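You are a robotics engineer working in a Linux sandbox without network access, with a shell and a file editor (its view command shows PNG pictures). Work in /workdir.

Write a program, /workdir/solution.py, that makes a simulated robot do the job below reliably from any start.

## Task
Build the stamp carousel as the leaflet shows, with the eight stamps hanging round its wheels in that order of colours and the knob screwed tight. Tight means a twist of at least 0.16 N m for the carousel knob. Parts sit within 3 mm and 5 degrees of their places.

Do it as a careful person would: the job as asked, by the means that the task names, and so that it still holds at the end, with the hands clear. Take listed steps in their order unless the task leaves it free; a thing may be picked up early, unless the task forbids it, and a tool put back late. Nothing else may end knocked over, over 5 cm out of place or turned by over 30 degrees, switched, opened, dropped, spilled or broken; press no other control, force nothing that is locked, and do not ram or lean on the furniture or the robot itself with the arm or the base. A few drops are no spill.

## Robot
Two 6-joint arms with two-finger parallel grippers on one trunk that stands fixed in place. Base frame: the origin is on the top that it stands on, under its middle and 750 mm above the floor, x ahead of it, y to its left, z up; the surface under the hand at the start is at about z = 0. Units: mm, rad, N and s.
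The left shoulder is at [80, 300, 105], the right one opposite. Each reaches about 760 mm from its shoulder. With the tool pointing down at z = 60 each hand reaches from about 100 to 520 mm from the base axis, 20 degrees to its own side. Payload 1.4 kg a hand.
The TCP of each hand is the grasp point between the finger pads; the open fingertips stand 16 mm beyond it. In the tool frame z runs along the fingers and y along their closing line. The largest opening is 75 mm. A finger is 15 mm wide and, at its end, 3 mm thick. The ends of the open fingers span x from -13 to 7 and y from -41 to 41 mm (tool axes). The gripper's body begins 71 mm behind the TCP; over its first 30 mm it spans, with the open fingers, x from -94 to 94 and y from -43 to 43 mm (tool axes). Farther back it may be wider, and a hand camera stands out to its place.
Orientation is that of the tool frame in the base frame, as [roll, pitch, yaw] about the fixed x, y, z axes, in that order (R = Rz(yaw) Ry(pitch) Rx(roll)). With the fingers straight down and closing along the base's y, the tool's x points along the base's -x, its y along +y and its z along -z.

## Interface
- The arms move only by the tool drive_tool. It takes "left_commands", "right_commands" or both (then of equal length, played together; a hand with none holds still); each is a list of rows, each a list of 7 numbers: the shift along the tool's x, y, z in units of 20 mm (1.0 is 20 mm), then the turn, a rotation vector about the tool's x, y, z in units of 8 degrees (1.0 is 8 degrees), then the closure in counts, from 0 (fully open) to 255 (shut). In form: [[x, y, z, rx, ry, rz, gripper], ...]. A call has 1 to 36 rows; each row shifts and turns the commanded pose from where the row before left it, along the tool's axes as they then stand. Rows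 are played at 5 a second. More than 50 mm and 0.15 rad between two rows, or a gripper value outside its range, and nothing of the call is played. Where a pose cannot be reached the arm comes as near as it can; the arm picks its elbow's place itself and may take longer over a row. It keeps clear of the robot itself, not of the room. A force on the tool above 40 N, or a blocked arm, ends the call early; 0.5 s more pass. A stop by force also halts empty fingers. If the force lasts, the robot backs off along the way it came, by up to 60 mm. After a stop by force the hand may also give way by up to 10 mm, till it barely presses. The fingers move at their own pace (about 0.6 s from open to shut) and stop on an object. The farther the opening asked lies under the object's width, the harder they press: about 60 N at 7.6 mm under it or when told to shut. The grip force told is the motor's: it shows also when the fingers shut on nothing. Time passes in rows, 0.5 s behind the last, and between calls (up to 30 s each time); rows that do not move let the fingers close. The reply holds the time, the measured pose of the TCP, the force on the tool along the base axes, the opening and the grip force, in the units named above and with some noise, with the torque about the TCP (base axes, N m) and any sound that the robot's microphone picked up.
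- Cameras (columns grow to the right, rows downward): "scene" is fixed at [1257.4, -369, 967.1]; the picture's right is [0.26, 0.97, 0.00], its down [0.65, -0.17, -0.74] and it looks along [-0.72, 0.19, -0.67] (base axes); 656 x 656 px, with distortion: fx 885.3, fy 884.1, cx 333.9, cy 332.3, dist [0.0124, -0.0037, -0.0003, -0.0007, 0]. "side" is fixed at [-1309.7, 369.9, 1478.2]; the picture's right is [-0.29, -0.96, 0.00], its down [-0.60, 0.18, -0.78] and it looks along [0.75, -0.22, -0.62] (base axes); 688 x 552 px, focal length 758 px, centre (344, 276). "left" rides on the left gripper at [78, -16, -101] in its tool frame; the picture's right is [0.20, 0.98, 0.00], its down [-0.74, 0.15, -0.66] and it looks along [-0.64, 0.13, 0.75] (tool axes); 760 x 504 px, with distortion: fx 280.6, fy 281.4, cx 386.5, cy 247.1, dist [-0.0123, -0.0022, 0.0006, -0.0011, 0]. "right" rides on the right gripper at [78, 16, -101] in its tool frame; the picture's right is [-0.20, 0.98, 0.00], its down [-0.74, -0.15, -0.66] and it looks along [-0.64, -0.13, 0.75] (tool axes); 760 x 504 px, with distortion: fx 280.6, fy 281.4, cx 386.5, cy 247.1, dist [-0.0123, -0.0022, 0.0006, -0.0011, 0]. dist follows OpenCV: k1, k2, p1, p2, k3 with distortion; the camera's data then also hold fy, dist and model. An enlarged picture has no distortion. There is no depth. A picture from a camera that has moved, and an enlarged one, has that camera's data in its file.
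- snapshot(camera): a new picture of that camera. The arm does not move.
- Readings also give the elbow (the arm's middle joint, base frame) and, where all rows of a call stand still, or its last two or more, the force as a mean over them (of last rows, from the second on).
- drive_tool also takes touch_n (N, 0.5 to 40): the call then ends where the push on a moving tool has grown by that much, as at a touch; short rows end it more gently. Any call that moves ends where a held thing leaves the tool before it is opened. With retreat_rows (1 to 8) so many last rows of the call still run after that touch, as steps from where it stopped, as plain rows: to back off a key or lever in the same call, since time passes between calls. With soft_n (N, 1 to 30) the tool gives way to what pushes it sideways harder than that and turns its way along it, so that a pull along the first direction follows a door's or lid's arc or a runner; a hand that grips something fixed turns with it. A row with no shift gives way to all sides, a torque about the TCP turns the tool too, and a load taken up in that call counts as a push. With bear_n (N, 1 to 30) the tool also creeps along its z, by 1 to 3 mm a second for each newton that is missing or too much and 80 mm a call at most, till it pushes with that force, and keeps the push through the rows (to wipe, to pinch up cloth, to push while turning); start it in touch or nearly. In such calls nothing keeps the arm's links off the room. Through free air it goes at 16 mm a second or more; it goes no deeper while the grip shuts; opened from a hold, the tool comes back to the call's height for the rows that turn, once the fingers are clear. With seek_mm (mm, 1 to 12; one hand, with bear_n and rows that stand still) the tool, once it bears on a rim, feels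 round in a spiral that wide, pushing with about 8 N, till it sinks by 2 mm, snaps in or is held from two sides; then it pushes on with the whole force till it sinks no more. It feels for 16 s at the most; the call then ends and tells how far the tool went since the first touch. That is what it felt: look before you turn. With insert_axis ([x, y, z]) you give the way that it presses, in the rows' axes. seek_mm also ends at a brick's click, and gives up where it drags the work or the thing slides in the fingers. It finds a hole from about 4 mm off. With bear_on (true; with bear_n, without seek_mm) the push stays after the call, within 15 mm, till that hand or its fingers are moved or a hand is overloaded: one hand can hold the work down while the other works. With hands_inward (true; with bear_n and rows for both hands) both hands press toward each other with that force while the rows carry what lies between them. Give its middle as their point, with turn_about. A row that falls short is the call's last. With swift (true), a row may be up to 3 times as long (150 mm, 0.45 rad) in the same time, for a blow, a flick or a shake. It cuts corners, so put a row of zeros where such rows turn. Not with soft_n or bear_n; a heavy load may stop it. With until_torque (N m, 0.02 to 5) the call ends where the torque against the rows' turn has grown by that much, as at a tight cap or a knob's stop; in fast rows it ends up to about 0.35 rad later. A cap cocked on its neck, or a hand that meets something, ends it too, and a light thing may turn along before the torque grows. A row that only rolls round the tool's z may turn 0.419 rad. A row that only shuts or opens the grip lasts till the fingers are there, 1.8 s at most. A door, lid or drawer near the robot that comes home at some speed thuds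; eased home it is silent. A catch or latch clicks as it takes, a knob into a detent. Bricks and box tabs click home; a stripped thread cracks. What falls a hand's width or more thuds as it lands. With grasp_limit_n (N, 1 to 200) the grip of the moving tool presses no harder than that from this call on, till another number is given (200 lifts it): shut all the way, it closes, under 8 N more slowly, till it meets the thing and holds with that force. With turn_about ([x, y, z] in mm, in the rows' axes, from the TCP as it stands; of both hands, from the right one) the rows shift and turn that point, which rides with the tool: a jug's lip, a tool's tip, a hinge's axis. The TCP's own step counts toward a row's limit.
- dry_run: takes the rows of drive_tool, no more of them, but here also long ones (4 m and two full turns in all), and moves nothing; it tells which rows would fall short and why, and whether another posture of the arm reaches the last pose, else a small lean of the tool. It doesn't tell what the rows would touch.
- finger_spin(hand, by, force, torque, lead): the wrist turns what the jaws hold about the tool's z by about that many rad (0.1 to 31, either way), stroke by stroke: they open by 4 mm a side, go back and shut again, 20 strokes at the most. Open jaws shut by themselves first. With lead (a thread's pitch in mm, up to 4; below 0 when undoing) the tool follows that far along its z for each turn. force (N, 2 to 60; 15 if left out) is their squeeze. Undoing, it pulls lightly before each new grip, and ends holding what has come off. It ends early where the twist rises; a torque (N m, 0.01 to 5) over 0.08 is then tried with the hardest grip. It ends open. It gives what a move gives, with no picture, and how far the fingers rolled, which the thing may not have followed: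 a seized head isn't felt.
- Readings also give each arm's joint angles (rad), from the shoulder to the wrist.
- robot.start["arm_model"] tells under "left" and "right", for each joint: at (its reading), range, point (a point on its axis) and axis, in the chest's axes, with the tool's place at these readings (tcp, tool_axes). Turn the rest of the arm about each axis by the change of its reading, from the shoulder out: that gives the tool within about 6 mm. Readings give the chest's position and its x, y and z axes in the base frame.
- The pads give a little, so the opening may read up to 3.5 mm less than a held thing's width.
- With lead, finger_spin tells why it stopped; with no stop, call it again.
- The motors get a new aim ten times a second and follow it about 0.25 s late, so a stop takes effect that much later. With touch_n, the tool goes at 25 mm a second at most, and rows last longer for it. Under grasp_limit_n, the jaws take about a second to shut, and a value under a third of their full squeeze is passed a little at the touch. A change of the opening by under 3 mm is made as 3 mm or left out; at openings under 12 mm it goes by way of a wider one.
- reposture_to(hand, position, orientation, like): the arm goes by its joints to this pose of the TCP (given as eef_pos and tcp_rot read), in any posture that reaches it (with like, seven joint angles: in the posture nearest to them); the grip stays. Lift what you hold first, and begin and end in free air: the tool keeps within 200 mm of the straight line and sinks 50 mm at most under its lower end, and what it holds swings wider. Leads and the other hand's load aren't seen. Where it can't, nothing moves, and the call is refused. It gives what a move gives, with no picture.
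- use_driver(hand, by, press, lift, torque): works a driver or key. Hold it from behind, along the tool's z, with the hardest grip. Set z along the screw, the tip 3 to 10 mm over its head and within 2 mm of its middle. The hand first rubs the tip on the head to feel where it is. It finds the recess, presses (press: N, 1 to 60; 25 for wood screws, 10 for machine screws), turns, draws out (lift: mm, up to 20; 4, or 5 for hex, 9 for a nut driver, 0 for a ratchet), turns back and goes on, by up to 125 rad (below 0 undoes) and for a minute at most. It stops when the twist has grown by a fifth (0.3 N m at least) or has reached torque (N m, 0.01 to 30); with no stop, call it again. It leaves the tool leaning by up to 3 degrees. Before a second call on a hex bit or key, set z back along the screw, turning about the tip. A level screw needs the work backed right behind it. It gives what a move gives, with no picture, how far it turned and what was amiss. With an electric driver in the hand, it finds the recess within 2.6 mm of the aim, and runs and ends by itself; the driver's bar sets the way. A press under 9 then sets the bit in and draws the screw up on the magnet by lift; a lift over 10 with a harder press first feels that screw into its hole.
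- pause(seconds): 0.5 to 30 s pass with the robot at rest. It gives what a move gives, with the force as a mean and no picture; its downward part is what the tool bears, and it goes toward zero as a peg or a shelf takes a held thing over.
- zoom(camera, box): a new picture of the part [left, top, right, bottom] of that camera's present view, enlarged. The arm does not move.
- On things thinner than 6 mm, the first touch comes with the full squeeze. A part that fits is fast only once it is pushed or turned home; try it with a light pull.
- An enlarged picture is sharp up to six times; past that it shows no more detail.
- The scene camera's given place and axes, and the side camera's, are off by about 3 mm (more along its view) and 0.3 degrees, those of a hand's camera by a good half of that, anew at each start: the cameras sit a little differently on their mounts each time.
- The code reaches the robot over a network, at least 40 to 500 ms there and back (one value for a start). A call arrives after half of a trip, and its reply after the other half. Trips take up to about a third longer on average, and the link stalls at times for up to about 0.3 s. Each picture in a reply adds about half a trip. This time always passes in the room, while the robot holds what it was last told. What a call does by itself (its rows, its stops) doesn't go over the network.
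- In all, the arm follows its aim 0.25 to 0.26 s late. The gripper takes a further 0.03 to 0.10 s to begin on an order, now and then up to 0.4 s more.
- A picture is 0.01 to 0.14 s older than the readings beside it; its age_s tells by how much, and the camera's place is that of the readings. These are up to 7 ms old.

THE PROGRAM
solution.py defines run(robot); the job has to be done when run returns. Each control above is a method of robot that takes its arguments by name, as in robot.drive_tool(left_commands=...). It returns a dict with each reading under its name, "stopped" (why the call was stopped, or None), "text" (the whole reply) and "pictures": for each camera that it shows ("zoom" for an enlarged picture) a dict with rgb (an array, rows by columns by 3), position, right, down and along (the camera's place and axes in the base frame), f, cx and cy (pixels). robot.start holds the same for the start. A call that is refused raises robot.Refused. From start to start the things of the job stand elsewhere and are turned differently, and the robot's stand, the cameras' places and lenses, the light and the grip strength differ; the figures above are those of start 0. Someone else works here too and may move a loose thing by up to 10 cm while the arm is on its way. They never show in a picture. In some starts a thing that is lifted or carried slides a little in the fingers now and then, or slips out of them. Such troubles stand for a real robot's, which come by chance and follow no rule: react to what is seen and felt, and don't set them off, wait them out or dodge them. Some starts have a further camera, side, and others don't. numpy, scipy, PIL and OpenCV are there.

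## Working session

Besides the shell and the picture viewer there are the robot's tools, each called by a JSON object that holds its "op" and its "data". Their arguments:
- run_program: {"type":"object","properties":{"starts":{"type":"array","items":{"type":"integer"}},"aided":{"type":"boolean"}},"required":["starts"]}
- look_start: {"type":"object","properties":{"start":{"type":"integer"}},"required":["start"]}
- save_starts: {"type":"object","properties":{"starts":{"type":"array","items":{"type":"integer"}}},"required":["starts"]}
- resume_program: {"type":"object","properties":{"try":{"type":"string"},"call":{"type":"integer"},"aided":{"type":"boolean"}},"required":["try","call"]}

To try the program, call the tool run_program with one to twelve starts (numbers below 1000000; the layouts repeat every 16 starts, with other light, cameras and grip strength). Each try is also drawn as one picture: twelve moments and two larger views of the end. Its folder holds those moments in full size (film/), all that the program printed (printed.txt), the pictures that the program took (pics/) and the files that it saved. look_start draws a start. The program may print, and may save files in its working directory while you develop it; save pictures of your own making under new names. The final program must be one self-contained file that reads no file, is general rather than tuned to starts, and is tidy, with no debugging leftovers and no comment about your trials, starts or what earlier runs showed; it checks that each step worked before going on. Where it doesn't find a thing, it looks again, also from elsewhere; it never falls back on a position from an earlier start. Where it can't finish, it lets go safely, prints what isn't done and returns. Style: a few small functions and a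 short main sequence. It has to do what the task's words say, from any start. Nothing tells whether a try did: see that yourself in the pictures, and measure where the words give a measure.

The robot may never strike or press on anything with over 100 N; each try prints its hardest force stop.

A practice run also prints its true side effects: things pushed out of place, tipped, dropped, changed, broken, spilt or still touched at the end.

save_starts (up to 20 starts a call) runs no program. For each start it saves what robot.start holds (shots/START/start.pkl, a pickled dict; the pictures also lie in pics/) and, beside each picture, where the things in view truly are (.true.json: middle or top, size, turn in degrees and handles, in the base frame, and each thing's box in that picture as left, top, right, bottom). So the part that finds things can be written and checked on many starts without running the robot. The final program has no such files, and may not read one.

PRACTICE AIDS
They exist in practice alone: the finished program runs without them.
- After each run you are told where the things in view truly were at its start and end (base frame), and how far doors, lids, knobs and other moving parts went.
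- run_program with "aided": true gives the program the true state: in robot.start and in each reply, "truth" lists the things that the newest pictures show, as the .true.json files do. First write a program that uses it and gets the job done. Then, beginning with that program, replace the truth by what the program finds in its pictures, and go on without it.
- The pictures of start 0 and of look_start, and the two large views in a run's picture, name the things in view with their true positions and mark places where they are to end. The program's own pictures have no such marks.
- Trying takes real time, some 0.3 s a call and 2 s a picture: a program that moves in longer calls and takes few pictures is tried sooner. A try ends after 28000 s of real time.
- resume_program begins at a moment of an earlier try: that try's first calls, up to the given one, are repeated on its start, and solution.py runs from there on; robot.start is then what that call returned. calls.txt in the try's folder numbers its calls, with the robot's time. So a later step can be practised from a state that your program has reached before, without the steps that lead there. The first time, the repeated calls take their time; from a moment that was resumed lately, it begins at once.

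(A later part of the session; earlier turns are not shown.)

```bash
cd /workdir && cat src/30_shapes.py src/40_vision.py
```

```text
# ---------------------------------------------------------------- the parts

class Shape:
    """A solid of revolution about z, given by its profile [radius, height] from the bottom up."""

    def __init__(self, profile, solids, holds=(), rings=(), rests=(), slots=0):
        self.profile = np.array(profile, float)
        self.solids = solids        # cylinders (radius, bottom, top) that enclose it
        self.holds = holds          # (height, width, place on the pads): the first to fit it, the others to hand it over
        self.rings = rings          # further circles that show: bores and changes of colour
        self.radius, self.height = self.profile.max(0)
        self.rests = [(0, self.height / 2), *rests]     # (tilt, height of its middle) at rest
        self.slots = slots
        self.sketches = {}

    def hides(self, points, eye):
        """Which points the shape hides from the eye, both in its own frame."""
        far = norm(points, axis=1).max(initial=0) + self.radius
        samples = points[:, None] + unit(eye - points)[:, None] * np.geomspace(0.5, far, 40)[:, None]
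        heights = self.profile[:, 1] + 1e-4 * np.arange(len(self.profile))
        walls = [np.interp(samples[..., 2] + d, heights, self.profile[:, 0], left=0, right=0) for d in (-0.05, 0.05)]
        return (norm(samples[..., :2], axis=2) + 0.06 < np.minimum(*walls)).any(1)

    def contour(self, eye, step, with_slots=True):
        """Points and tangents of the edges seen from the eye."""
        corners = np.vstack([[0, 0], self.profile, [0, self.height]])
        walls, azimuth, distance = np.diff(corners, axis=0), bearing(eye), norm(eye[:2])
        with_slots = with_slots and self.slots
        edges = [self.slotted_rim(step)] if with_slots else []
        for i, (r, h) in enumerate([*self.profile, *self.rings]):
            a = np.linspace(0, 2 * np.pi, int(np.clip(2 * np.pi * r / step, 8, 120)), endpoint=False)
            if i < len(self.profile):
                facing = [dh * (distance * np.cos(a) - r) > dr * (eye[2] - h) for dr, dh in walls[i:i + 2]]
                a = a[facing[0] != facing[1]]
            if with_slots and r == self.radius:
                a = a[(abs(np.sin((a + azimuth) * self.slots / 2)) * 2 * r / self.slots > 11) & (h == 0)]
            c, s = np.cos(a + azimuth), np.sin(a + azimuth)
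            edges.append((np.c_[r * c, r * s, h + 0 * a], np.c_[-s, c, 0 * a]))
        for (r, h), (dr, dh) in zip(corners, walls):
            cosine = (r + dr / dh * (eye[2] - h)) / (distance + 1e-6) if dh > 0 else 2
            if abs(cosine) < 1:
                n = int(np.clip(np.hypot(dr, dh) / step, 1, 60))
                for out in (level(azimuth + np.arccos(cosine)), level(azimuth - np.arccos(cosine))):
                    wall = out * dr + dh * Z
                    edges.append((out * r + h * Z + (np.arange(n)[:, None] + 0.5) / n * wall, np.tile(unit(wall), (n, 1))))
        points, tangents = (np.vstack(e) for e in zip(*edges))
        seen = ~self.hides(points, eye)
        return points[seen], tangents[seen]

    def slotted_rim(self, step):
        R = self.radius
        half = np.r_[R - 18 + 6.5 * np.exp(1j * np.linspace(np.pi, 0.93, 8)), R - 8 + 5.2j,
                     R * np.exp(1j * np.linspace(np.arcsin(10.25 / R), np.pi / self.slots, 14))]
        length = np.r_[0, np.cumsum(abs(np.diff(half)) * np.where(np.arange(len(half) - 1) < 9, 1.8, 1))]
        u = np.arange(0.5, length[-1], max(step, 1.5))
        p = np.interp(u, length, half)
        t = np.interp(u + 0.01, length, half) - p
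        turns = np.exp(2j * np.pi * np.arange(self.slots) / self.slots)[:, None]
        p, t = ((np.r_[w, w.conj()] * turns).ravel() for w in (p, t / abs(t)))
        return np.c_[p.real, p.imag, np.full(len(p), DISC)], np.c_[t.real, t.imag, np.zeros(len(t))]

    def sketch(self, eye):
        """A coarse contour about the shape's middle, kept for each angle of view."""
        polar = round(np.arccos(eye[2] / norm(eye)) / 0.07)
        if polar not in self.sketches:
            middle = self.height / 2 * Z
            points, tangents = self.contour(middle + rot(0.07 * polar * Y) @ (350 * Z), 3 + self.radius / 12, False)
            self.sketches[polar] = points - middle, tangents
        turn = rot(bearing(eye) * Z).T
        return [v @ turn for v in self.sketches[polar]]


def wheel_shape(radius, slots):
    return Shape([(radius, 0), (radius, DISC), (12, DISC), (12, 22)], [(radius, 0, DISC), (12, DISC, 22)],
                 [(17, 24, PAD)], rings=[(12, DISC), (4.3, 22)], slots=slots)


PAD, PAD_CORNER = (0, 0, 8), (3, 0, 12)
DISC = 4
ROD_TOP = 182
FOOT = Shape([(60, 0), (60, 10), (4, 16), (4, 171), (2.8, 172), (2.8, 180.5), (2, ROD_TOP)],
             [(60, 0, 16), (4, 16, ROD_TOP)], rings=[(4, 16)])
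TUBE = Shape([(9, 0), (9, 55)], [(9, 0, 55)], [(45, 18, PAD), (10, 18, (0, 0, 11))],
             rings=[(4.3, 0), (4.3, 55)], rests=[(90 * DEG, 9)])
LARGE_WHEEL, SMALL_WHEEL = wheel_shape(70, 5), wheel_shape(56, 3)
STAMP = Shape([(13, 0), (13, 2.2), (15, 2.2), (15, 15.2), (4.5, 19.3), (4.5, 44.7), (12, 51.7), (12, 64), (6.9, 69)],
              [(15, 0, 17), (4.5, 17, 48), (12, 48, 69)], [(59, 24, PAD), (9, 30, PAD), (28, 9, (0, 0, 11))],
              rings=[(4.5, 44.7)], rests=[(93.5 * DEG, 13.8)])
KNOB = Shape([(7.8, 0), (7.8, 8.2), (14, 8.2), (14, 20.3), (8.5, 24)], [(7.8, 0, 8.2), (14, 8.2, 24)],
             [(16, 28, PAD), (2.5, 15.6, PAD_CORNER)], rests=[(180 * DEG, 12), (90 * DEG, 14)])
COLOURS = {"black": (0.39, 0.4, 0.36), "blue": (0.49, 0.81, 1.41), "green": (0.49, 1.4, 0.73), "orange": (1.89, 0.97, 0.31),
           "purple": (0.98, 0.68, 1.32), "red": (1.77, 0.52, 0.41), "white": (1.9, 1.83, 1.69), "yellow": (1.79, 1.46, 0.25)}


@dataclass(eq=False)
class Part:
    shape: Shape
    pose: np.ndarray
    name: str = ""
    colour: np.ndarray = None
    score: float = 0

    def at(self, height):
        return self.pose[:3, 3] + height * self.pose[:3, 2]

    def middle(self):
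        return self.at(self.shape.height / 2)

    def upright(self):
        return self.pose[2, 2] > 0.9

    def lying(self):
        return abs(self.pose[2, 2]) < 0.7

    def floor(self):
        """The height of what it rests on."""
        return self.middle()[2] - min(self.shape.rests, key=lambda rest: abs(np.cos(rest[0]) - self.pose[2, 2]))[1]

    def cylinders(self):
        return [cylinder(self.pose, *solid) for solid in self.shape.solids]

    def balls(self):
        """Balls that roughly fill it."""
        rows = []
        for radius, bottom, top in self.shape.solids:
            if radius > 20:
                rows += [[*(radius - 5) * level(a)[:2], top / 2, 5] for a in np.arange(24) * np.pi / 12]
            else:
                rows += [[0, 0, h, radius] for h in np.linspace(bottom + radius / 2, top - radius / 2, 4)]
        return placed(self.pose, np.array(rows))

    def hides(self, points, eye):
        """Which points lie behind its cylinders."""
        local = apply(inv(self.pose), points)
        ray = apply(inv(self.pose), eye) - local
        nearest = -(local[:, :2] * ray[:, :2]).sum(1) / (ray[:, :2] ** 2).sum(1)
        behind = np.zeros(len(points), bool)
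        for radius, *ends in self.shape.solids:
            enter, leave = np.sort([(h - local[:, 2]) / (ray[:, 2] + 1e-9) for h in ends], axis=0).clip(0.004, 1)
            t = nearest.clip(enter, leave)[:, None]
            behind |= (leave > enter) & (norm((local + t * ray)[:, :2], axis=1) < radius)
        return behind

    def spine(self):
        return self.at(np.linspace(0, self.shape.height, 7)[:, None])

    def moved(self, motion):
        return Part(self.shape, motion @ self.pose, self.name, self.colour, self.score)

    def turned(self, angle):
        return Part(self.shape, spun(self.pose, angle), self.name, self.colour, self.score)

    def flipped(self):
        return self.moved(twist(np.r_[0, 0, 0, np.pi * (Z if self.lying() else X)], self.middle()))

    def box(self, margin):
        """The corners of a box round it."""
        r = self.shape.radius + margin
        return apply(self.pose, list(product((-r, r), (-r, r), (-margin, self.shape.height + margin))))
# ---------------------------------------------------------------- pictures

def camera_pose(picture):
    return frame(rot(rotvec(np.array([picture["right"], picture["down"], picture["along"]]).T)), picture["position"])


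class View:
    """A picture with its camera; what the robot itself hides is masked."""

    def __init__(self, picture, pose, robot_balls):
        self.picture, self.rgb, self.pose = picture, picture["rgb"], pose
        self.f, self.centre = picture["f"], np.array([picture["cx"], picture["cy"]])
        self.size = np.array(self.rgb.shape[1::-1])
        self.image = np.sqrt(self.rgb.astype(np.float32) + 6) * 16
        self.fields, self.tones = {}, {}
        self.mask = ~self.silhouette([[*ball[:3], *unit(ball[:3] - self.eye()), ball[3], 0] for ball in robot_balls], 0.7)

    def silhouette(self, cylinders, margin=0):
        image = np.zeros(self.rgb.shape[:2], np.uint8)
        circle = np.array([level(a) for a in np.arange(12) * np.pi / 6])
        for *values, radius, half in cylinders:
            centre, axis = np.reshape(values, (2, 3))
            across = unit(np.cross(axis, self.pose[:3, 1] + 0.01))
            rim = centre + (radius + margin) * circle @ [across, np.cross(axis, across), axis]
            ends = np.vstack([rim - (half + margin) * axis, rim + (half + margin) * axis])
            if self.depth(ends).min() > 15:
                cv2.fillConvexPoly(image, cv2.convexHull(self.px(ends).astype(np.int32)), 1)
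        return image > 0

    def cover(self, cylinders):
        """Leaves what these cylinders hide out of all further searches."""
        self.mask, self.fields = self.mask & ~self.silhouette(cylinders, 1), {}

    def tone(self, shape):
        """For each pixel, from 0 to 1: whether it is wooden (for a stamp) or black (for the other parts)."""
        if not self.tones:
            smooth = cv2.blur(self.rgb, (3, 3)).astype(np.float32) + 4
            red, green, blue = np.moveaxis(smooth, 2, 0)
            grey = smooth.max(2)
            around = cv2.dilate(cv2.resize(grey, None, fx=1 / 12, fy=1 / 12, interpolation=cv2.INTER_AREA), np.ones((15, 15)))
            around = cv2.resize(cv2.blur(around, (5, 5)), tuple(self.size))
            self.tones = {True: np.clip(5 * np.minimum(red - blue, 4 * (red - green)) / red - 0.4, 0, 1),
                          False: np.clip(2.8 - 4 * (2 * grey - smooth.min(2)) / around, 0, 1)}
        return self.tones[shape is STAMP]

    def tone_at(self, shape, points):
        x, y = np.moveaxis(self.px(points).clip(0, self.size - 1).astype(int), -1, 0)
        return self.tone(shape)[y, x]

    def eye(self):
        return self.pose[:3, 3]

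    def depth(self, points):
        return (points - self.eye()) @ self.pose[:3, 2]

    def px(self, points):
        local = (np.asarray(points, float) - self.eye()) @ self.pose[:3, :3]
        return self.f * local[..., :2] / np.maximum(local[..., 2:], 1) + self.centre

    def sees(self, points):
        u = self.px(points)
        inside = ((u > 3) & (u < self.size - 4)).all(-1)
        u = np.where(inside[..., None], u, 0).astype(int)
        return inside & self.mask[u[..., 1], u[..., 0]]

    def normals(self, points, tangents):
        t = unit(self.px(points + 0.01 * tangents) - self.px(points) + 1e-12)
        return np.c_[t[:, 1], -t[:, 0]]

    def field(self, blur):
        """The edges as complex numbers: strength up to 1, and twice their normal's angle."""
        if blur not in self.fields:
            smooth = cv2.GaussianBlur(self.image, (0, 0), 1.0)
            gx, gy = cv2.Sobel(smooth, -1, 1, 0) / 8, cv2.Sobel(smooth, -1, 0, 1) / 8
            xx, yy, xy = ((a * b).sum(2) for a, b in ((gx, gx), (gy, gy), (gx, gy)))
            z = np.dstack([xx - yy, 2 * xy]) * (self.mask / (xx + yy + 20))[..., None]
            z = cv2.GaussianBlur(z, (0, 0), blur) * max(1, blur / 1.5)
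            z[[0, -1]] = z[:, [0, -1]] = 0
            self.fields[blur] = (z[..., 0] + 1j * z[..., 1]).astype(np.complex64).ravel()
        return self.fields[blur]

    def scores(self, points, tangents, shifts, blur):
        """How well a contour fits the edges, for each of many small shifts (of all its points, or of each)."""
        n = self.normals(points, tangents)
        K = (np.array([[self.f, 0, self.centre[0] + 0.5], [0, self.f, self.centre[1] + 0.5], [0, 0, 1]])
             @ self.pose[:3, :3].T).astype(np.float32)
        here, there = (points - self.eye()).astype(np.float32) @ K.T, shifts.astype(np.float32) @ K.T
        x, y, depth = (here[:, i] + there[..., i] for i in range(3))
        x, y = (np.clip(u / np.maximum(depth, 1), 0, size - 1).astype(np.int32) for u, size in zip((x, y), self.size))
        wanted = ((n[:, 0] - 1j * n[:, 1]) ** 2).astype(np.complex64)
        return (self.field(blur).take(y * int(self.size[0]) + x) @ wanted).real / len(n)

    def outline(self, part, others, step_px):
        """The part's edges that neither itself, the others nor the robot hide."""
        eye = apply(inv(part.pose), self.eye())
        points, tangents = part.shape.contour(eye, step_px * norm(eye) / self.f)
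        points, tangents = apply(part.pose, points), tangents @ part.pose[:3, :3].T
        seen = self.sees(points)
        for other in others:
            if other is not part and seen.any():
                seen[seen] = ~other.hides(points[seen], self.eye())
        return points[seen], tangents[seen]

    def edges(self, pixels, normals, reach):
        """For each pixel, the way along its normal to the likeliest edge, and that edge's weight."""
        way = np.arange(-reach - 3, reach + 3.01, 0.5)
        rows = []
        for aside in (-1.5, 0, 1.5):
            u = (pixels + aside * normals[:, ::-1] * [-1, 1])[:, None] + normals[:, None] * way[:, None]
            rows.append(cv2.remap(self.image, u.astype(np.float32), None, cv2.INTER_LINEAR, borderMode=cv2.BORDER_REPLICATE))
        slope = 2 * norm(gaussian_filter1d(sum(rows) / 3, 1.6, axis=1, order=1), axis=2)
        askew = norm(gaussian_filter1d(rows[2] - rows[0], 1.6, axis=1), axis=2)[:, 6:-6] / 2
        a, b, c, way = slope[:, 5:-7], slope[:, 6:-6], slope[:, 7:-5], way[6:-6]
        merit = np.sqrt(b) * np.exp(-0.7 * (way / reach) ** 2) * ((b >= a) & (b >= c) & (b > 1.5) & (b > askew))
        best = np.arange(len(pixels)), merit.argmax(1)
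        a, b, c = a[best], b[best], c[best]
        return way[best[1]] + 0.25 * (a - c) / np.minimum(a - 2 * b + c, -1e-6), (merit[best] > 0) * b ** 2 / (b ** 2 + 16)

    def colour(self, point, radius):
        x, y = self.px(point).clip(0, self.size - 1).astype(int)
        r = max(1, int(radius * self.f / max(self.depth(point), 30)))
        return np.median(self.rgb[max(y - r, 0):y + r + 1, max(x - r, 0):x + r + 1].reshape(-1, 3), axis=0)


def spread(sigma, axes=np.eye(3)):
    """Three shifts and three turns along the axes, as the columns of a matrix: how far a pose may be off."""
    return np.kron(np.eye(2), axes) * np.maximum(sigma, 1e-6)


@dataclass(eq=False)
class Freedom:
    """How some parts may be off together, in all views or in one: about a centre, by the columns of the doubt."""
    parts: list
    centre: np.ndarray
    doubt: np.ndarray
    view: View = None
    x = np.zeros(6)

    def moves(self, part, view):
        return part in self.parts and self.view in (None, view)


class Fit:
    """Lays the outlines of parts on the edges in pictures, as far as their freedoms allow."""

    def __init__(self, parts):
        self.parts, self.freedoms, self.hits = list(parts), [], {}

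    def free(self, *args):
        freedom = Freedom(*args)
        self.freedoms = sorted([*self.freedoms, freedom], key=lambda f: (f.view is not None, len(f.parts)))
        return freedom

    def motion(self, part, view=None, first=0):
        motion = np.eye(4)
        for freedom in self.freedoms[first:]:
            if freedom.moves(part, view):
                motion = twist(freedom.x, freedom.centre) @ motion
        return motion

    def placed(self, part, view=None):
        return part.moved(self.motion(part, view))

    def pivot(self, freedom, view):
        return apply(self.motion(freedom.parts[0], view, self.freedoms.index(freedom)), freedom.centre)

    def outlines(self, view, parts, step_px):
        """For each of the parts, its edges in the view."""
        placed_now = {part: self.placed(part, view) for part in self.parts}
        return [view.outline(placed_now[part], placed_now.values(), step_px) for part in parts]

    def search(self, view, freedom):
        """Sets a freedom roughly, within twice its doubt."""
        draws = np.random.default_rng(0).uniform(-2, 2, (2500 if np.sum(norm(freedom.doubt, axis=0) > 1e-5) > 1 else 100, 6))
        draws[0] = 0
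        for blur, width in ((5, 1), (3, 0.35), (1.5, 0.12)):
            points, tangents = (np.vstack(e) for e in zip(*self.outlines(view, freedom.parts, 7)))
            if len(points) >= 10:
                some = slice(None, None, len(points) // 300 + 1)
                x = width * draws @ freedom.doubt.T
                shifts = x[:, None, :3] + np.cross(x[:, None, 3:], points[some] - self.pivot(freedom, view))
                scores = view.scores(points[some], tangents[some], shifts, blur) - 0.002 * width ** 2 * (draws ** 2).sum(1)
                freedom.x = freedom.x + x[scores.argmax()]

    def equations(self, view, part, points, tangents, reach):
        """For each point: how the freedoms move it across its edge, how a wider part does, its misfit and weight."""
        pixels, normals = view.px(points), view.normals(points, tangents)
        slack = 1 + 0.15 * view.f / norm(points - view.eye(), axis=1).mean()
        G = np.stack([((view.px(points + 0.01 * e) - pixels) * normals).sum(1) * 100 for e in (X, Y, Z)], 1) / slack
        J = [f.moves(part, view) * np.c_[G, np.cross(points - self.pivot(f, view), G)] @ f.doubt for f in self.freedoms]
        pose = self.placed(part, view).pose
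        outward = unit(apply(inv(pose), points) * [1, 1, 0] + 1e-9) @ pose[:3, :3].T
        way, weight = view.edges(pixels, normals, reach * slack)
        return np.hstack(J), 0.15 * (G * outward).sum(1, keepdims=True), way / slack, weight

    def align(self, views):
        """Sets all freedoms finely. A part may look a little wider than it is, so widths say little about depth."""
        for reach in (5, 3, 2, 2):
            blocks = {(view, part): self.equations(view, part, *edges, reach) for view in views
                      for part, edges in zip(self.parts, self.outlines(view, self.parts, 4)) if len(edges[0]) > 3}
            if not blocks:
                return
            J, wider, way, weight = zip(*blocks.values())
            J, way, weight = np.c_[np.vstack(J), block_diag(*wider)], np.concatenate(way), np.concatenate(weight)
            x = np.r_[np.ravel([np.linalg.solve(f.doubt, f.x) for f in self.freedoms]), np.zeros(len(blocks))]
            step = 0 * x
            for scale in np.maximum(reach / np.array([1.5, 2, 3, 3]), 1.2):
                w = weight / (1 + ((way - J @ step) / scale) ** 2) ** 2
                step = np.linalg.solve(J.T @ (J * w[:, None]) + np.eye(len(x)), J.T @ (w * way) - x)
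            for i, freedom in enumerate(self.freedoms):
                freedom.x = freedom.x + freedom.doubt @ step[6 * i:6 * i + 6]
        hits = (abs(way - J @ step) < 1) & (weight > 0.2)
        self.hits = dict(zip(blocks, np.split(hits, np.cumsum([len(w) for w in wider]))))

    def share(self, parts, view=None):
        """The share of these parts' outline that lies on edges, in one view or in all."""
        hits = np.concatenate([[], *(h for (v, p), h in self.hits.items() if p in parts and view in (None, v))])
        return hits.sum() / max(len(hits), 16)


def fit(view, part, doubt, centre=None):
    """The part moved onto its outline in the view, with the share of the outline that fits as its score."""
    fitting = Fit([part])
    fitting.search(view, fitting.free([part], part.middle() if centre is None else centre, doubt))
    fitting.align([view])
    found = fitting.placed(part)
    found.score = fitting.share([part])
    return found
```

```bash
cd /workdir && cat src/45_find.py src/50_arm.py src/55_calibrate.py
```

```text
# ---------------------------------------------------------------- finding things

STEP, TILE = 4, 15
GRID = np.stack(np.meshgrid(np.arange(-60, 780, STEP), np.arange(-570, 570, STEP), [4], indexing="ij"), -1)[:, :, 0]


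def resting(shape, rest, place, yaw):
    """A part at rest on a surface at the place; yaw is where its top points if it lies."""
    R = rot(yaw * Z) @ rot(rest[0] * Y)
    return Part(shape, frame(R, place + rest[1] * Z - shape.height / 2 * R[:, 2]))


def scan(view, shape, rest, blur=2.5):
    """For each place of GRID: how well the shape at rest fits there (NaN if out of view), and at which yaw."""
    lying = abs(np.sin(rest[0])) > 0.5
    yaws = np.arange(0, 180 if shape is TUBE else 360, 15) * DEG if lying else [0.0]
    middles = GRID + rest[1] * Z
    seen = view.sees(middles) & (norm(middles - view.eye(), axis=2) < 750)
    fits, turns = np.full(seen.shape, np.nan), np.zeros(seen.shape)
    for i, j in product(*(range(0, n, TILE) for n in seen.shape)):
        tile = np.s_[i:i + TILE, j:j + TILE]
        places = middles[tile][seen[tile]]
        if len(places):
            centre, scores = places.mean(0), []
            for yaw in yaws:
                R = rot(yaw * Z) @ rot(rest[0] * Y)
                points, tangents = shape.sketch((view.eye() - centre) @ R)
                scores.append(view.scores(centre + points @ R.T, tangents @ R.T, (places - centre)[:, None], blur))
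            fits[tile][seen[tile]], turns[tile][seen[tile]] = np.max(scores, 0), np.take(yaws, np.argmax(scores, 0))
    tone = view.tone_at(shape, GRID + (10 if shape is FOOT else rest[1]) * Z)
    if shape is KNOB:
        tone *= 1 - np.mean([view.tone_at(shape, middles + 32 * level(a)) for a in np.arange(8) * np.pi / 4], 0)
    return fits * (0.3 + 0.7 * maximum_filter(tone, 3)), turns


def peaks(fits, count):
    fits = np.nan_to_num(fits)
    cells = np.argwhere((fits == maximum_filter(fits, 7)) & (fits > 0.05))
    return sorted(map(tuple, cells), key=lambda c: -fits[c])[:count]


def fit_foot(view, foot):
    """Fits the foot in a view whose camera may be off by several degrees."""
    for sigma in ([10, 10, 10, 0.05, 0.05, 0], [3, 3, 3, 0.02, 0.02, 0]):
        foot = fit(view, foot, spread(sigma))
    return foot


def find_foot(view):
    """The best fit of the foot anywhere in a view that is not calibrated yet."""
    told, guesses = view.pose, []
    for error in np.arange(-7.5, 8, 2.5) * DEG:
        view.pose = told @ frame(rot(error * X))
        fits = scan(view, FOOT, FOOT.rests[0], 3)[0]
        guesses += [(fits[c], resting(FOOT, FOOT.rests[0], GRID[c], 0).moved(told @ inv(view.pose))) for c in peaks(fits, 2)]
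    view.pose = told
    found = [fit_foot(view, foot) for _, foot in sorted(guesses, key=lambda g: -g[0])[:6]]
    for foot in found:
        foot.score *= looks_right(view, foot)
    return max(found, key=lambda foot: foot.score, default=None)


def looks_right(view, part):
    """From 0 to 1: whether the part has its tone and, if it is all black, stands out from what is around it."""
    solid = part.cylinders()[-1:] if part.shape.slots else part.cylinders()[:1 if part.shape is FOOT else 2]
    inside, near, far = (view.silhouette(solid, margin) & view.mask for margin in (-2, 2, 6))
    share = [view.tone(part.shape)[region].sum() / (region.sum() + 1) for region in (inside, far & ~near)]
    return np.clip(0.3 + 1.4 * share[0] if part.shape is STAMP or part.shape.slots else 0.4 + share[0] - share[1], 0.3, 1)


def turned_to_fit(view, wheel):
    """The wheel turned so that its slots lie on the picture's."""
    yaws = np.arange(-180, 180, 2 * wheel.shape.slots) * DEG / wheel.shape.slots
    turned = [wheel.turned(yaw) for yaw in yaws]
    points, tangents = wheel.shape.slotted_rim(1.5)
    return max(turned, key=lambda w: view.scores(apply(w.pose, points), tangents @ w.pose[:3, :3].T, np.zeros((1, 1, 3)), 2))


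def rest_doubt(part, reach):
    """How far a part that stands or lies on a level surface may be off."""
    lean = 0.07 if part.lying() else 0.004
    return spread([reach] * 3 + [lean, lean, 0.02 * bool(part.shape.slots)], part.pose[:3, :3])


def fit_resting(view, guess):
    """Fits a part at rest, and rates the fit."""
    part = fit(view, guess, rest_doubt(guess, 4))
    if guess.shape.slots:
        part = fit(view, turned_to_fit(view, part), rest_doubt(part, 1))
    in_sight = view.sees(part.spine()).mean()
    part.score *= looks_right(view, part) * min(1, in_sight + 0.3)
    return part


def guesses(views, shape, rest, count):
    """The likeliest places of a shape at this rest, as two views agree on them."""
    fits, turns = np.nan_to_num(np.array([scan(view, shape, rest) for view in views])).swapaxes(0, 1)
    agreed = cv2.GaussianBlur(np.sort(maximum_filter(fits, (1, 3, 3)), 0)[-2:].mean(0), (0, 0), 1)
    found = []
    for i, j in peaks(agreed, count):
        yaw = turns[fits[:, i, j].argmax(), i, j]
        ends = (0, np.pi) if 1 < rest[0] < 2 and shape is not TUBE else (0,)
        found += [resting(shape, rest, GRID[i, j], yaw + end) for end in ends]
    return found


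def confirm(views, guess):
    """The guess placed and rated by the nearest views that show it, and its fits in those that agree."""
    seeing = sorted((v for v in views if v.sees(guess.middle())), key=lambda v: norm(guess.middle() - v.eye()))
    fits = sorted(((fit_resting(v, guess), v) for v in seeing[:4]), key=lambda pair: -pair[0].score)
    if not fits:
        return guess, []
    best = fits[0][0]
    score = 0.6 * best.score + 0.4 * (fits[1][0].score if len(fits) > 1 else 0.4)
    fits = [(part, view) for part, view in fits if part.score >= 0.7 * best.score]
    weights, places = [np.diag([0.01, 0.01, 1])], [guess.middle()]
    for part, view in fits:
        ray = unit(part.middle() - view.eye())
        weights.append(np.eye(3) - 0.97 * np.outer(ray, ray))
        places.append(part.middle())
    middle = np.linalg.solve(sum(weights), sum(w @ p for w, p in zip(weights, places)))
    colour = np.median([view.colour(part.at(59), 6) / (view.colour(part.at(30), 2).mean() + 1) for part, view in fits], axis=0)
    return Part(guess.shape, shifted(best.pose, middle - best.middle()), colour=colour, score=score), fits


def find_parts(views, shape, count):
    """Up to count parts of the shape, which are then covered in the views."""
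    found, doubtful = [], []

    def accept(candidates, least):
        for part, fits in sorted(candidates, key=lambda c: -c[0].score):
            if len(found) < count and part.score > least and all(norm(part.middle() - p.middle()) > 22 for p in found):
                found.append(part)
                for fitted, view in fits:
                    view.cover(fitted.cylinders())

    for rest in shape.rests:
        if len(found) < count:
            candidates = [confirm(views, g) for g in guesses(views, shape, rest, count - len(found) + 5)]
            debug("candidates", shape.height, rest, np.array([c[0].score for c in candidates]))  # DEBUG
            accept(candidates, 0.8)
            doubtful += candidates
    accept(doubtful, 0.6)
    return found


def name_stamps(stamps, names):
    """Gives each stamp the one of these colours that its head has, judged against its wooden neck."""
    misfit = np.log([s.colour + 0.05 for s in stamps])[:, None] - np.log([np.add(COLOURS[n], 0.05) for n in names])
    misfit -= 0.5 * misfit.mean(2, keepdims=True)
    for i, j in zip(*linear_sum_assignment((misfit ** 2).sum(2))):
        stamps[i].name = names[j]
# ---------------------------------------------------------------- moving an arm

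OPEN = 75
HOME = np.array([-35, -25, 95, 82, 0, 0]) * DEG
AWAY = np.array([45, -38, 102, 82, 0, 0]) * DEG
FRICTION = np.array([0.2, 0.55, 0.35, 0.3, 0.3, 0.3]) * DEG     # by at least this much a moving joint trails its command


def mirrored(q, side):
    return q * [side, 1, 1, 1, side, side]


class Arm:
    """One arm. Its poses are true ones: the readings corrected by joint offsets and a shift of the base."""

    def __init__(self, robot, name):
        self.robot, self.name, self.side = robot, name, SIDES[name]
        self.offsets, self.shift = np.zeros(6), np.zeros(3)
        self.read(robot.drive_tool(**{name + "_commands": [[0] * 7]}))
        self.size = np.array(robot.start["pictures"][name]["rgb"].shape[1::-1], float)
        self.lens = robot.zoom(camera=name, box=[0, 0, *self.size.tolist()])["pictures"]["zoom"]
        self.told_mount = self.mount = inv(forward(self.side, self.q)[0]) @ camera_pose(self.lens)
        self.aim, self.lead, self.goal, self.opening = self.q, np.zeros(6), self.pose(), OPEN
        self.perch = mirrored(HOME, self.side)      # where it waits and watches
        self.away = mirrored(AWAY, self.side)       # where it is least in the other arm's way
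        self.held = self.grasp = None               # the part in the fingers, with its pose in the tool frame

    def read(self, reply):
        roll, pitch, yaw = reply[self.name + "_tcp_rot"]
        self.q = inverse(self.side, frame(rot(yaw * Z) @ rot(pitch * Y) @ rot(roll * X), reply[self.name + "_eef_pos"]))
        self.gap, self.reply = reply[self.name + "_finger_gap"], reply

    def pose(self, q=None):
        return shifted(forward(self.side, (self.q if q is None else q) + self.offsets)[0], self.shift)

    def joints(self, pose, margin=0.0):
        """The joint readings for a pose, or None where it is out of reach or the wrist is over the arm's base."""
        knuckle = apply(pose, -WRIST_TO_TCP) - self.shift - shoulder_axis(self.side)
        q = inverse(self.side, shifted(pose, -self.shift)) - self.offsets
        if (q > LOW + margin).all() and (q < HIGH - margin).all() and norm(knuckle[:2]) > 50 + 300 * margin:
            return q

    def balls(self, q, gap):
        """The hand's balls, fingers first, then the links'."""
        T, joints = forward(self.side, q + self.offsets)
        return np.vstack([placed(T, hand_balls(self.side, gap)), link_balls(joints)]) + [*self.shift, 0]

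    def load(self):
        """The held part in the base frame, as a list."""
        return [self.held.moved(self.pose())] if self.held else []

    def play(self, path, **options):
        """Sends the joints along the path, each command leading by the joint's friction; a stop on the way is trouble."""
        poses = [forward(self.side, self.aim + self.lead)[0]]
        for before, q in zip([self.aim, *path], path):
            self.lead = np.clip(self.lead + 3 * (q - before), -FRICTION, FRICTION)
            poses.append(forward(self.side, q + self.lead)[0])
        steps = [inv(a) @ b for a, b in zip(poses, poses[1:])]
        closure = 255 * (1 - self.opening / OPEN)
        rows = [[*(s[:3, 3] / 20).tolist(), *(rotvec(s[:3, :3]) / (8 * DEG)).tolist(), float(closure)] for s in steps]
        for i in range(0, len(rows), 36):
            self.read(self.robot.drive_tool(**{self.name + "_commands": rows[i:i + 36]}, **options))
            self.aim = path[min(i + 36, len(path)) - 1]
            if self.held and self.gap < 5:
                self.held, self.reply["stopped"] = None, "the part slipped out of its fingers"
            stopped = self.reply["stopped"] or abs(self.aim - self.q).max() > 0.15
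            if stopped or "out of reach" in self.reply["text"]:
                debug("stopped", self.name, (self.aim - self.q) / DEG, [l for l in self.reply["text"].splitlines() if not l.startswith(("left_", "right_", "chest"))])  # DEBUG
                self.aim, self.lead = self.q, np.zeros(6)
                if stopped or i + 36 < len(rows):
                    self.goal = self.pose()
                    raise Trouble(f"the {self.name} arm was stopped: {self.reply['stopped'] or 'it fell short'}")

    def swing(self, *stops):
        """Moves by the joints through the given postures."""
        path = []
        for a, b in zip([self.aim, *stops], stops):
            poses = [self.pose(q) for q in np.linspace(a, b, 9)]
            steps = [inv(s) @ t for s, t in zip(poses, poses[1:])]
            rows = 8 * max(max(norm(s[:3, 3]) / 28, norm(rotvec(s[:3, :3])) / 0.1) for s in steps)
            path += list(np.linspace(a, b, int(rows) + 2)[1:])
        self.goal = self.pose(stops[-1])
        self.play([*path[:-1], np.mean(path[-2:], axis=0), path[-1]])

    def miss(self):
        """The way from where the hand, or what it holds, is to where it should be."""
        point = self.held.middle() if self.held else np.zeros(3)
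        return apply(self.goal, point) - apply(self.pose(), point)

    def glide(self, goal, gain=0, step=10, **options):
        """Moves straight to the goal, making up for that share of the way by which the arm missed the last one."""
        start = self.pose(self.aim)
        end = shifted(goal, (start[:3, 3] - self.goal[:3, 3] + np.multiply(gain, self.miss())).clip(-14, 14))
        n = int(max(norm(end[:3, 3] - start[:3, 3]) / step, norm(rotvec((inv(start) @ end)[:3, :3])) / 0.1)) + 1
        path = [self.joints(between(start, end, t), -0.04) for t in np.arange(1, n + 1) / n]
        if any(q is None for q in path):
            raise Trouble("a straight move is out of reach")
        self.goal = goal
        self.play(path, **options)

    def creep(self, goal, step=4, tolerance=0.8, gain=0.8):
        """Goes to the goal in short steps, each corrected by the readings."""
        start = self.goal
        n = max(1, round(norm(goal[:3, 3] - start[:3, 3]) / step))
        for i in range(1, n + 6):
            self.glide(between(start, goal, min(1, i / n)), gain)
            if i >= n and norm(np.multiply(gain, self.miss())) < tolerance * np.max(gain):
                break
        debug("  crept", n, i, self.miss())  # DEBUG

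    @contextmanager
    def way_out(self, *poses, opening=None):
        """Should there be trouble in a tight place, the hand leaves it through these poses."""
        try:
            yield
        except Trouble:
            self.grip(opening or self.opening)
            for pose in poses:
                self.glide(pose, step=6)
            raise

    def grip(self, opening, force=None):
        self.opening = opening
        self.play([self.aim], **({"grasp_limit_n": force} if force else {}))

    def zoom(self, box):
        picture = self.robot.zoom(camera=self.name, box=[float(v) for v in box])["pictures"]["zoom"]
        self.q = inverse(self.side, camera_pose(picture) @ inv(self.told_mount))
        return picture

    def view(self, picture, error=np.eye(4)):
        """The view of a picture just taken, with the arm moved by its error."""
        balls = [placed(error, self.balls(self.q, self.gap)), self.other.balls(self.other.q, self.other.gap)]
        return View(picture, error @ self.pose() @ self.mount, np.vstack(balls))

    def look(self, points):
        """A view enlarged to hold the points."""
        local = apply(inv(self.pose() @ self.mount), points)
        u = self.lens["f"] * local[:, :2] / np.maximum(local[:, 2:], 10) + [self.lens["cx"], self.lens["cy"]]
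        u = u.clip(0, self.size * [1, 0.7])
        span = self.size * np.clip((np.ptp(u, axis=0) / self.size).max(), 1 / 5, 1)
        low = ((u.min(0) + u.max(0) - span) / 2).clip(0, self.size - span)
        return self.view(self.zoom([*low, *(low + span)]))

    def panorama(self):
        """The half of the picture that the hand leaves free, enlarged twice."""
        width, height = self.size / 2
        first, second = (self.zoom([x, 0, x + width, height]) for x in (0, width))
        return self.view({**first, "rgb": np.hstack([first["rgb"], second["rgb"]])})
# ---------------------------------------------------------------- calibration

# Expected size and spread of an arm's errors: joint offsets, shift of its base, shift and turn of its camera.
ERROR_MEAN = np.r_[np.array([0, 0.3, -0.2, 0, 0, 0]) * DEG, np.zeros(9)]
ERROR_SIGMA = np.r_[np.array([0.4, 0.5, 0.4, 4, 2, 2.5]) * DEG, [30] * 3, 1.2, 1.2, 1.5, [0.2 * DEG] * 3]


def sighting(arm, view, foot):
    return arm, arm.q, apply(inv(view.pose), [foot.at(0), foot.at(ROD_TOP)])


def calibrate(arms, sightings):
    """Sets the arms' errors so that all sightings of the rod show one upright rod on the table; returns its place."""
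    def misfits(x):
        gauge = []
        for arm, error in zip(arms, x[2:].reshape(2, -1) * ERROR_SIGMA + ERROR_MEAN):
            arm.offsets, arm.shift, arm.mount = error[:6], error[6:9], arm.told_mount @ twist(error[9:], np.zeros(3))
            usual = tool([300, 300 * arm.side, 130], 0, 0)
            gauge += [*(arm.pose(inverse(arm.side, usual)) - usual)[:3, 3] / 4]
        rods = [apply(arm.pose(q) @ arm.mount, ends) - [[*x[:2], 0], [*x[:2], ROD_TOP]] for arm, q, ends in sightings]
        return np.r_[np.ravel(rods) / 1.5, x[2:], gauge]

    x = least_squares(misfits, np.r_[300, np.zeros(31)]).x
    worst = abs(misfits(x)[:6 * len(sightings)]).reshape(-1, 6).max(1)
    debug("calibrated", x[:2], worst, *(arm.offsets / DEG for arm in arms))  # DEBUG
    if worst.max() > 5 and len(sightings) > 2:
        del sightings[worst.argmax()]
        return calibrate(arms, sightings)
    return np.array([*x[:2], 0])
```

```bash
cd /workdir && cat src/60_plan.py
```

```text
# ---------------------------------------------------------------- planning

BOARD = 8           # height of the boards that the parts stand on
STAND_OFF = 80      # how far behind a grasp the hand begins its approach
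SPARE = 8           # room between each open finger and the part


class Cell:
    """What stands where: the arms, the parts on the carousel (its foot first) and the loose ones."""

    def __init__(self, robot):
        self.arms = [Arm(robot, name) for name in SIDES]
        self.arms[0].other, self.arms[1].other = self.arms[::-1]
        self.built, self.loose = [], []
        self.taken = []         # the parts as they stood when they were picked up
        self.visited = [[60, 340], [60, -340], [-30, 0]]
        self.survey_turns = cycle((0, 0.2, -0.2, 0.1, -0.1))

    def note_places(self):
        """Widens the work area to all parts; outside it stand the leaflet and other unknown things."""
        self.visited += [part.middle()[:2] + min(part.shape.radius, 40) * level(a)[:2]
                         for part in self.built + self.loose for a in np.arange(8) * np.pi / 4]


class Space:
    """The free space of one arm, with the other arm in a given posture."""

    def __init__(self, cell, arm, without=(), other_at=None):
        self.arm = arm
        self.parts = [p for p in cell.built + cell.loose if p not in without]
        self.blocks = np.vstack([STANDS, *(p.cylinders() for p in self.parts)])
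        self.other = arm.other.balls(*(other_at or (arm.other.q, arm.other.gap)))
        self.sides = ConvexHull(cell.visited).equations

    def room(self, q, gap, held=None, floor=BOARD):
        """The least distance from the arm and what it holds to anything else."""
        balls = self.arm.balls(q, gap)
        if held is not None:
            balls = np.vstack([balls, held.moved(self.arm.pose(q)).balls()])
        low = balls[:, 2] - balls[:, 3]
        outside = (balls[:, :2] @ self.sides[:, :2].T + self.sides[:, 2]).max(1) + balls[:, 3]
        from_shoulder = norm(balls[:, :2] - shoulder_axis(self.arm.side)[:2], axis=1) + balls[:, 3]
        known = np.maximum(35 + 0.4 * low - outside, np.minimum(low - 130, 260 + 0.4 * low - from_shoulder)).min()
        known = max(known, 12 * np.exp(min(known - 12, 0) / 45))
        fingers = 2 * len(FINGER)
        rooms = [known, gaps_to(balls, self.blocks).min(), 3 * (low[:fingers].min() - floor) + 3, low[fingers:].min() - 16,
                 gap_between(balls, self.other)]
        self.why = np.argmin(rooms)  # DEBUG
        return min(rooms)

    def cost(self, stops, floor=BOARD):
        """How awkward it is to pass through the stops (pose, gap, held); infinite where it can't be done."""
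        postures = []
        for pose, _, _ in stops:
            postures.append(self.arm.joints(pose, 0.02))
            if postures[-1] is None:
                return np.inf
        postures = np.array(postures)
        room = np.inf
        for q, (_, gap, held) in zip(postures, stops):
            room = min(room, self.room(q, gap, held, floor))
            if room < 2:
                return np.inf
        slack = min((postures - LOW).min(), (HIGH - postures).min(), (postures[:, 2].min() - 0.2) / 4)
        self.least = room, slack  # DEBUG
        return 100 / min(room, 30) + 0.4 / min(slack, 0.3) + (postures[:, 4:] ** 2).sum(1).max()

    def route(self, goal, gap, held=None):
        """Postures that lead to the goal with the most room, backing off and drawing the arm in as far as it helps."""
        arm, start = self.arm, self.arm.aim

        @cache
        def leg(a, b):
            path = np.linspace(a, b, int(abs(np.subtract(b, a)).max() / 0.05) + 2)
            near_end = np.minimum(abs(path - start).max(1), abs(path - goal).max(1))
            return min(self.room(q, gap, held) + max(0, 20 - 80 * d) for q, d in zip(path, near_end)), len(path)

        def rating(stops):
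            rooms, lengths = zip(*(leg(tuple(a), tuple(b)) for a, b in zip(stops, stops[1:])))
            return min(*rooms, 35) - 0.04 * sum(lengths), min(rooms)

        def way_out(q):
            vias = [arm.joints(backed(shifted(arm.pose(q), up * Z), back), 0.02) for up, back in product((0, 50, 110), (0, 50, 100))]
            return max(([q, via, np.r_[q[0], AWAY[1:]]] for via in [q, *vias] if via is not None), key=rating)[1:]

        stops = [start, goal]
        if rating(stops)[1] < 35:
            vias = way_out(start) + way_out(goal)[::-1]
            stops = max(([start, *compress(vias, used), goal] for used in product((0, 1), repeat=4)), key=rating)
        debug("route", self.arm.name, len(stops) - 1, rating(stops)[1])  # DEBUG
        if rating(stops)[1] < 5:
            raise Trouble("no free way for the arm")
        return stops[1:]


@dataclass
class Grasp:
    """How a hand takes a part: at which of its holds, tilted from its axis and turned about it."""
    arm: Arm
    hold: tuple
    tilt: float
    turn: float = 0
    cost: float = 0

    def pose(self, part):
        height, _, on_pads = self.hold
        return spun(part.pose, self.turn) @ tool(height * Z, 0, self.tilt) @ frame(p=np.negative(on_pads))

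    def held(self, part):
        return part.moved(inv(self.pose(part)))

    def width(self):
        return self.hold[1]

    def opening(self):
        return self.hold[1] + (SPARE if self.hold[2] is PAD_CORNER else 2 * SPARE)

    def stops(self, part):
        return [(backed(self.pose(part), way), self.opening(), None) for way in (0, 25, 50, STAND_OFF)]

    def fits(self, part):
        """Whether the shut fingers keep off the part's wider pieces."""
        wider = [c for c in self.held(part).cylinders() if c[6] > self.width() / 2 + 1]
        return not wider or gaps_to(hand_balls(self.arm.side, self.width()), np.array(wider)).min() > 0.5


def lift_poses(pose):
    return [shifted(pose, 15 * Z), shifted(pose, 35 * Z), backed(shifted(pose, 75 * Z), 40)]


def pick_cost(space, grasp, part):
    """How awkward it is to take the part from the table so; a part hidden from the hand's camera costs more."""
    pose = grasp.pose(part)
    if pose[2, 2] > -0.4:
        return np.inf
    lifts = [(lifted, grasp.width(), grasp.held(part)) for lifted in lift_poses(pose)[1:]]
    cost = space.cost(grasp.stops(part) + lifts, part.floor())
    if np.isfinite(cost):
        eye = (backed(pose, 35) @ grasp.arm.mount)[:3, 3]
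        cost += 8 * np.any([other.hides(part.spine(), eye) for other in space.parts], axis=0).mean()
    return cost


def table_grasps(cell, part, hold, tilts):
    """The grasps with a level closing line by which an arm can lift the part, cheapest first."""
    turns = np.arange(0, 360, 10) * DEG
    if part.lying():
        turns = bearing(part.pose[2]) + np.array([0, 12, -12, 180, 192, 168]) * DEG
    found = []
    for arm in cell.arms:
        space = Space(cell, arm, [part], (arm.other.away, OPEN))
        for tilt in tilts:
            for turn in turns if Grasp(arm, hold, tilt).fits(part) else ():
                found.append(Grasp(arm, hold, tilt, turn))
                found[-1].cost = pick_cost(space, found[-1], part)
    return sorted((g for g in found if np.isfinite(g.cost)), key=lambda g: g.cost)


def cheapest(options):
    """The (cost, ...) with the least cost, or None if none can be done."""
    return min((o for o in options if np.isfinite(o[0])), key=lambda o: o[0], default=None)


class OnRod:
    """The place of a part that goes over the rod and comes to rest at a height; the hand must be free to twirl it so far."""
    tilts = np.arange(15, 61, 5) * DEG

    def __init__(self, cell, height, twirl=0.0):
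        self.cell, self.height, self.twirl = cell, height, twirl

    def at(self, height):
        return backed(self.cell.built[0].pose, -height)

    def seat(self):
        return self.at(self.height)

    def plan(self, grasp, held):
        """(cost, turn about the rod) for a part held so."""
        space = Space(self.cell, grasp.arm, self.cell.built[:1], (grasp.arm.other.perch, OPEN))

        def cost(turn):
            high = spun(self.at(ROD_TOP + 25), turn) @ inv(held.pose)
            lows = [spun(self.at(max(ROD_TOP - 10, self.height)), turn + more) @ inv(held.pose) for more in {-self.twirl, self.twirl}]
            stops = [(backed(low, way), grasp.opening(), None) for low in lows for way in (0, 50)]
            return space.cost([(high, grasp.width(), held), *stops]) + 4 * grasp.tilt

        return cheapest((cost(turn), turn) for turn in np.arange(0, 360, 10) * DEG)


class InSlot:
    """The place of a stamp in one of a wheel's slots."""
    tilts = np.arange(0, 51, 10) * DEG

    def __init__(self, cell, wheel, slot):
        self.cell, self.wheel, self.slot = cell, wheel, slot

    def at(self, out, up):
        mouth = spun(self.wheel.pose, 2 * np.pi * self.slot / self.wheel.shape.slots)
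        return mouth @ frame(p=(self.wheel.shape.radius - 18 + out, 0, DISC - 46.4 + up))

    def seat(self):
        return self.at(0, 0)

    def plan(self, grasp, held):
        """(cost, turn about the stamp's axis) for a stamp held so."""
        space = Space(self.cell, grasp.arm, (), (grasp.arm.other.perch, OPEN))

        def cost(turn):
            poses = [spun(self.at(*way), turn) @ inv(held.pose) for way in ((0, 8), (15, 8), (30, 8), (50, 15))]
            return space.cost([(poses[0], grasp.width() + 10, None), *((pose, grasp.width(), None) for pose in poses[1:3]),
                               (poses[3], grasp.width(), held), *((backed(poses[0], way), grasp.width() + 10, None) for way in (30, 60))])

        return cheapest((cost(turn), turn) for turn in np.arange(0, 360, 10) * DEG)


def direct_plan(cell, part, place):
    """(cost, grasp) by which one arm takes the part from the table to its place."""
    if not part.upright():
        return None
    best = {}
    for grasp in table_grasps(cell, part, part.shape.holds[0], place.tilts):
        best.setdefault((grasp.arm.name, grasp.tilt), grasp)
    plans = [(grasp, place.plan(grasp, grasp.held(part))) for grasp in best.values()]
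    return cheapest((grasp.cost + plan[0], grasp) for grasp, plan in plans if plan)


def meetings(cell, giving, part):
    """Poses of the part in which the giving arm can hold it out, with their costs."""
    space = Space(cell, giving.arm, [part], (giving.arm.other.perch, OPEN))
    found = []
    for x, y, z, slope, aside in product((200, 280), (-50, 50), (170, 250), (15, 55, 90), (-35, 0, 35)):
        R = rot((aside - 90 * giving.arm.side) * DEG * Z) @ rot(slope * DEG * Y)
        for turn in np.arange(0, 360, 30) * DEG:
            shown = Part(part.shape, spun(frame(R, (x, y, z)), turn))
            pose = giving.pose(shown)
            cost = space.cost([(pose, giving.opening(), giving.held(part)), (backed(pose, 60), giving.opening(), None)])
            found.append((cost + z / 100, shown))
    return sorted((o for o in found if np.isfinite(o[0])), key=lambda o: o[0])


def handover_plan(cell, giving, part, place):
    """(cost, where the part is shown, grasp) by which the other arm takes it over and brings it to its place."""
    taker, options = giving.arm.other, []
    grasps = [Grasp(taker, part.shape.holds[0], tilt) for tilt in place.tilts]
    uses = sorted((plan[0], g.tilt) for g in grasps if (plan := place.plan(g, g.held(part))))[:3]
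    for cost, shown in meetings(cell, giving, part)[:40] if uses else ():
        space = Space(cell, taker, [part], (giving.arm.joints(giving.pose(shown)), giving.width() + 4))
        for (use, tilt), turn in product(uses, np.arange(0, 360, 30) * DEG):
            taking = Grasp(taker, part.shape.holds[0], tilt, turn)
            options.append((cost + use + space.cost(taking.stops(shown)), shown, taking))
    return cheapest(options)


def indirect_plan(cell, part, place):
    """(cost, grasp) by which one arm takes a part to hand it over."""
    grasps = [grasp for hold in part.shape.holds[1:] for grasp in table_grasps(cell, part, hold, np.arange(-180, 180, 10) * DEG)]
    tried = {}
    for giving in sorted(grasps, key=lambda g: g.cost):
        if tried.setdefault((giving.arm.name, giving.hold, giving.tilt > 0), giving) is giving:
            if plan := handover_plan(cell, giving, part, place):
                return giving.cost + plan[0], giving


def plan_for(cell, part, place):
    """(cost, grasp) for taking the part to its place, or None."""
    return direct_plan(cell, part, place) or indirect_plan(cell, part, place)


def vantage(arm, point, heading, back):
    """A posture that aims the tool down at the point from about that far back, or None."""
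    for more, height, nearer in product(range(0, 30, 3), (260, 300), (0, 30, 60)):
        tilt = np.arctan2(back - nearer, height) + more * DEG
        q = arm.joints(tool(point - (back - nearer) * level(heading) + height * Z, heading, tilt), 0.05)
        if q is not None:
            return q


def perch_for(arm, foot):
    """A drawn-in posture from which the arm's camera watches the carousel."""
    way = foot.at(0) - shoulder_axis(arm.side)
    postures = [np.array([bearing(way), -42 * DEG, 102 * DEG, pitch, 0, 0]) for pitch in np.arange(50, 86, 2) * DEG]
    return max(postures, key=lambda q: unit(foot.at(0) - arm.pose(q)[:3, 3]) @ arm.pose(q)[:3, 2])
```

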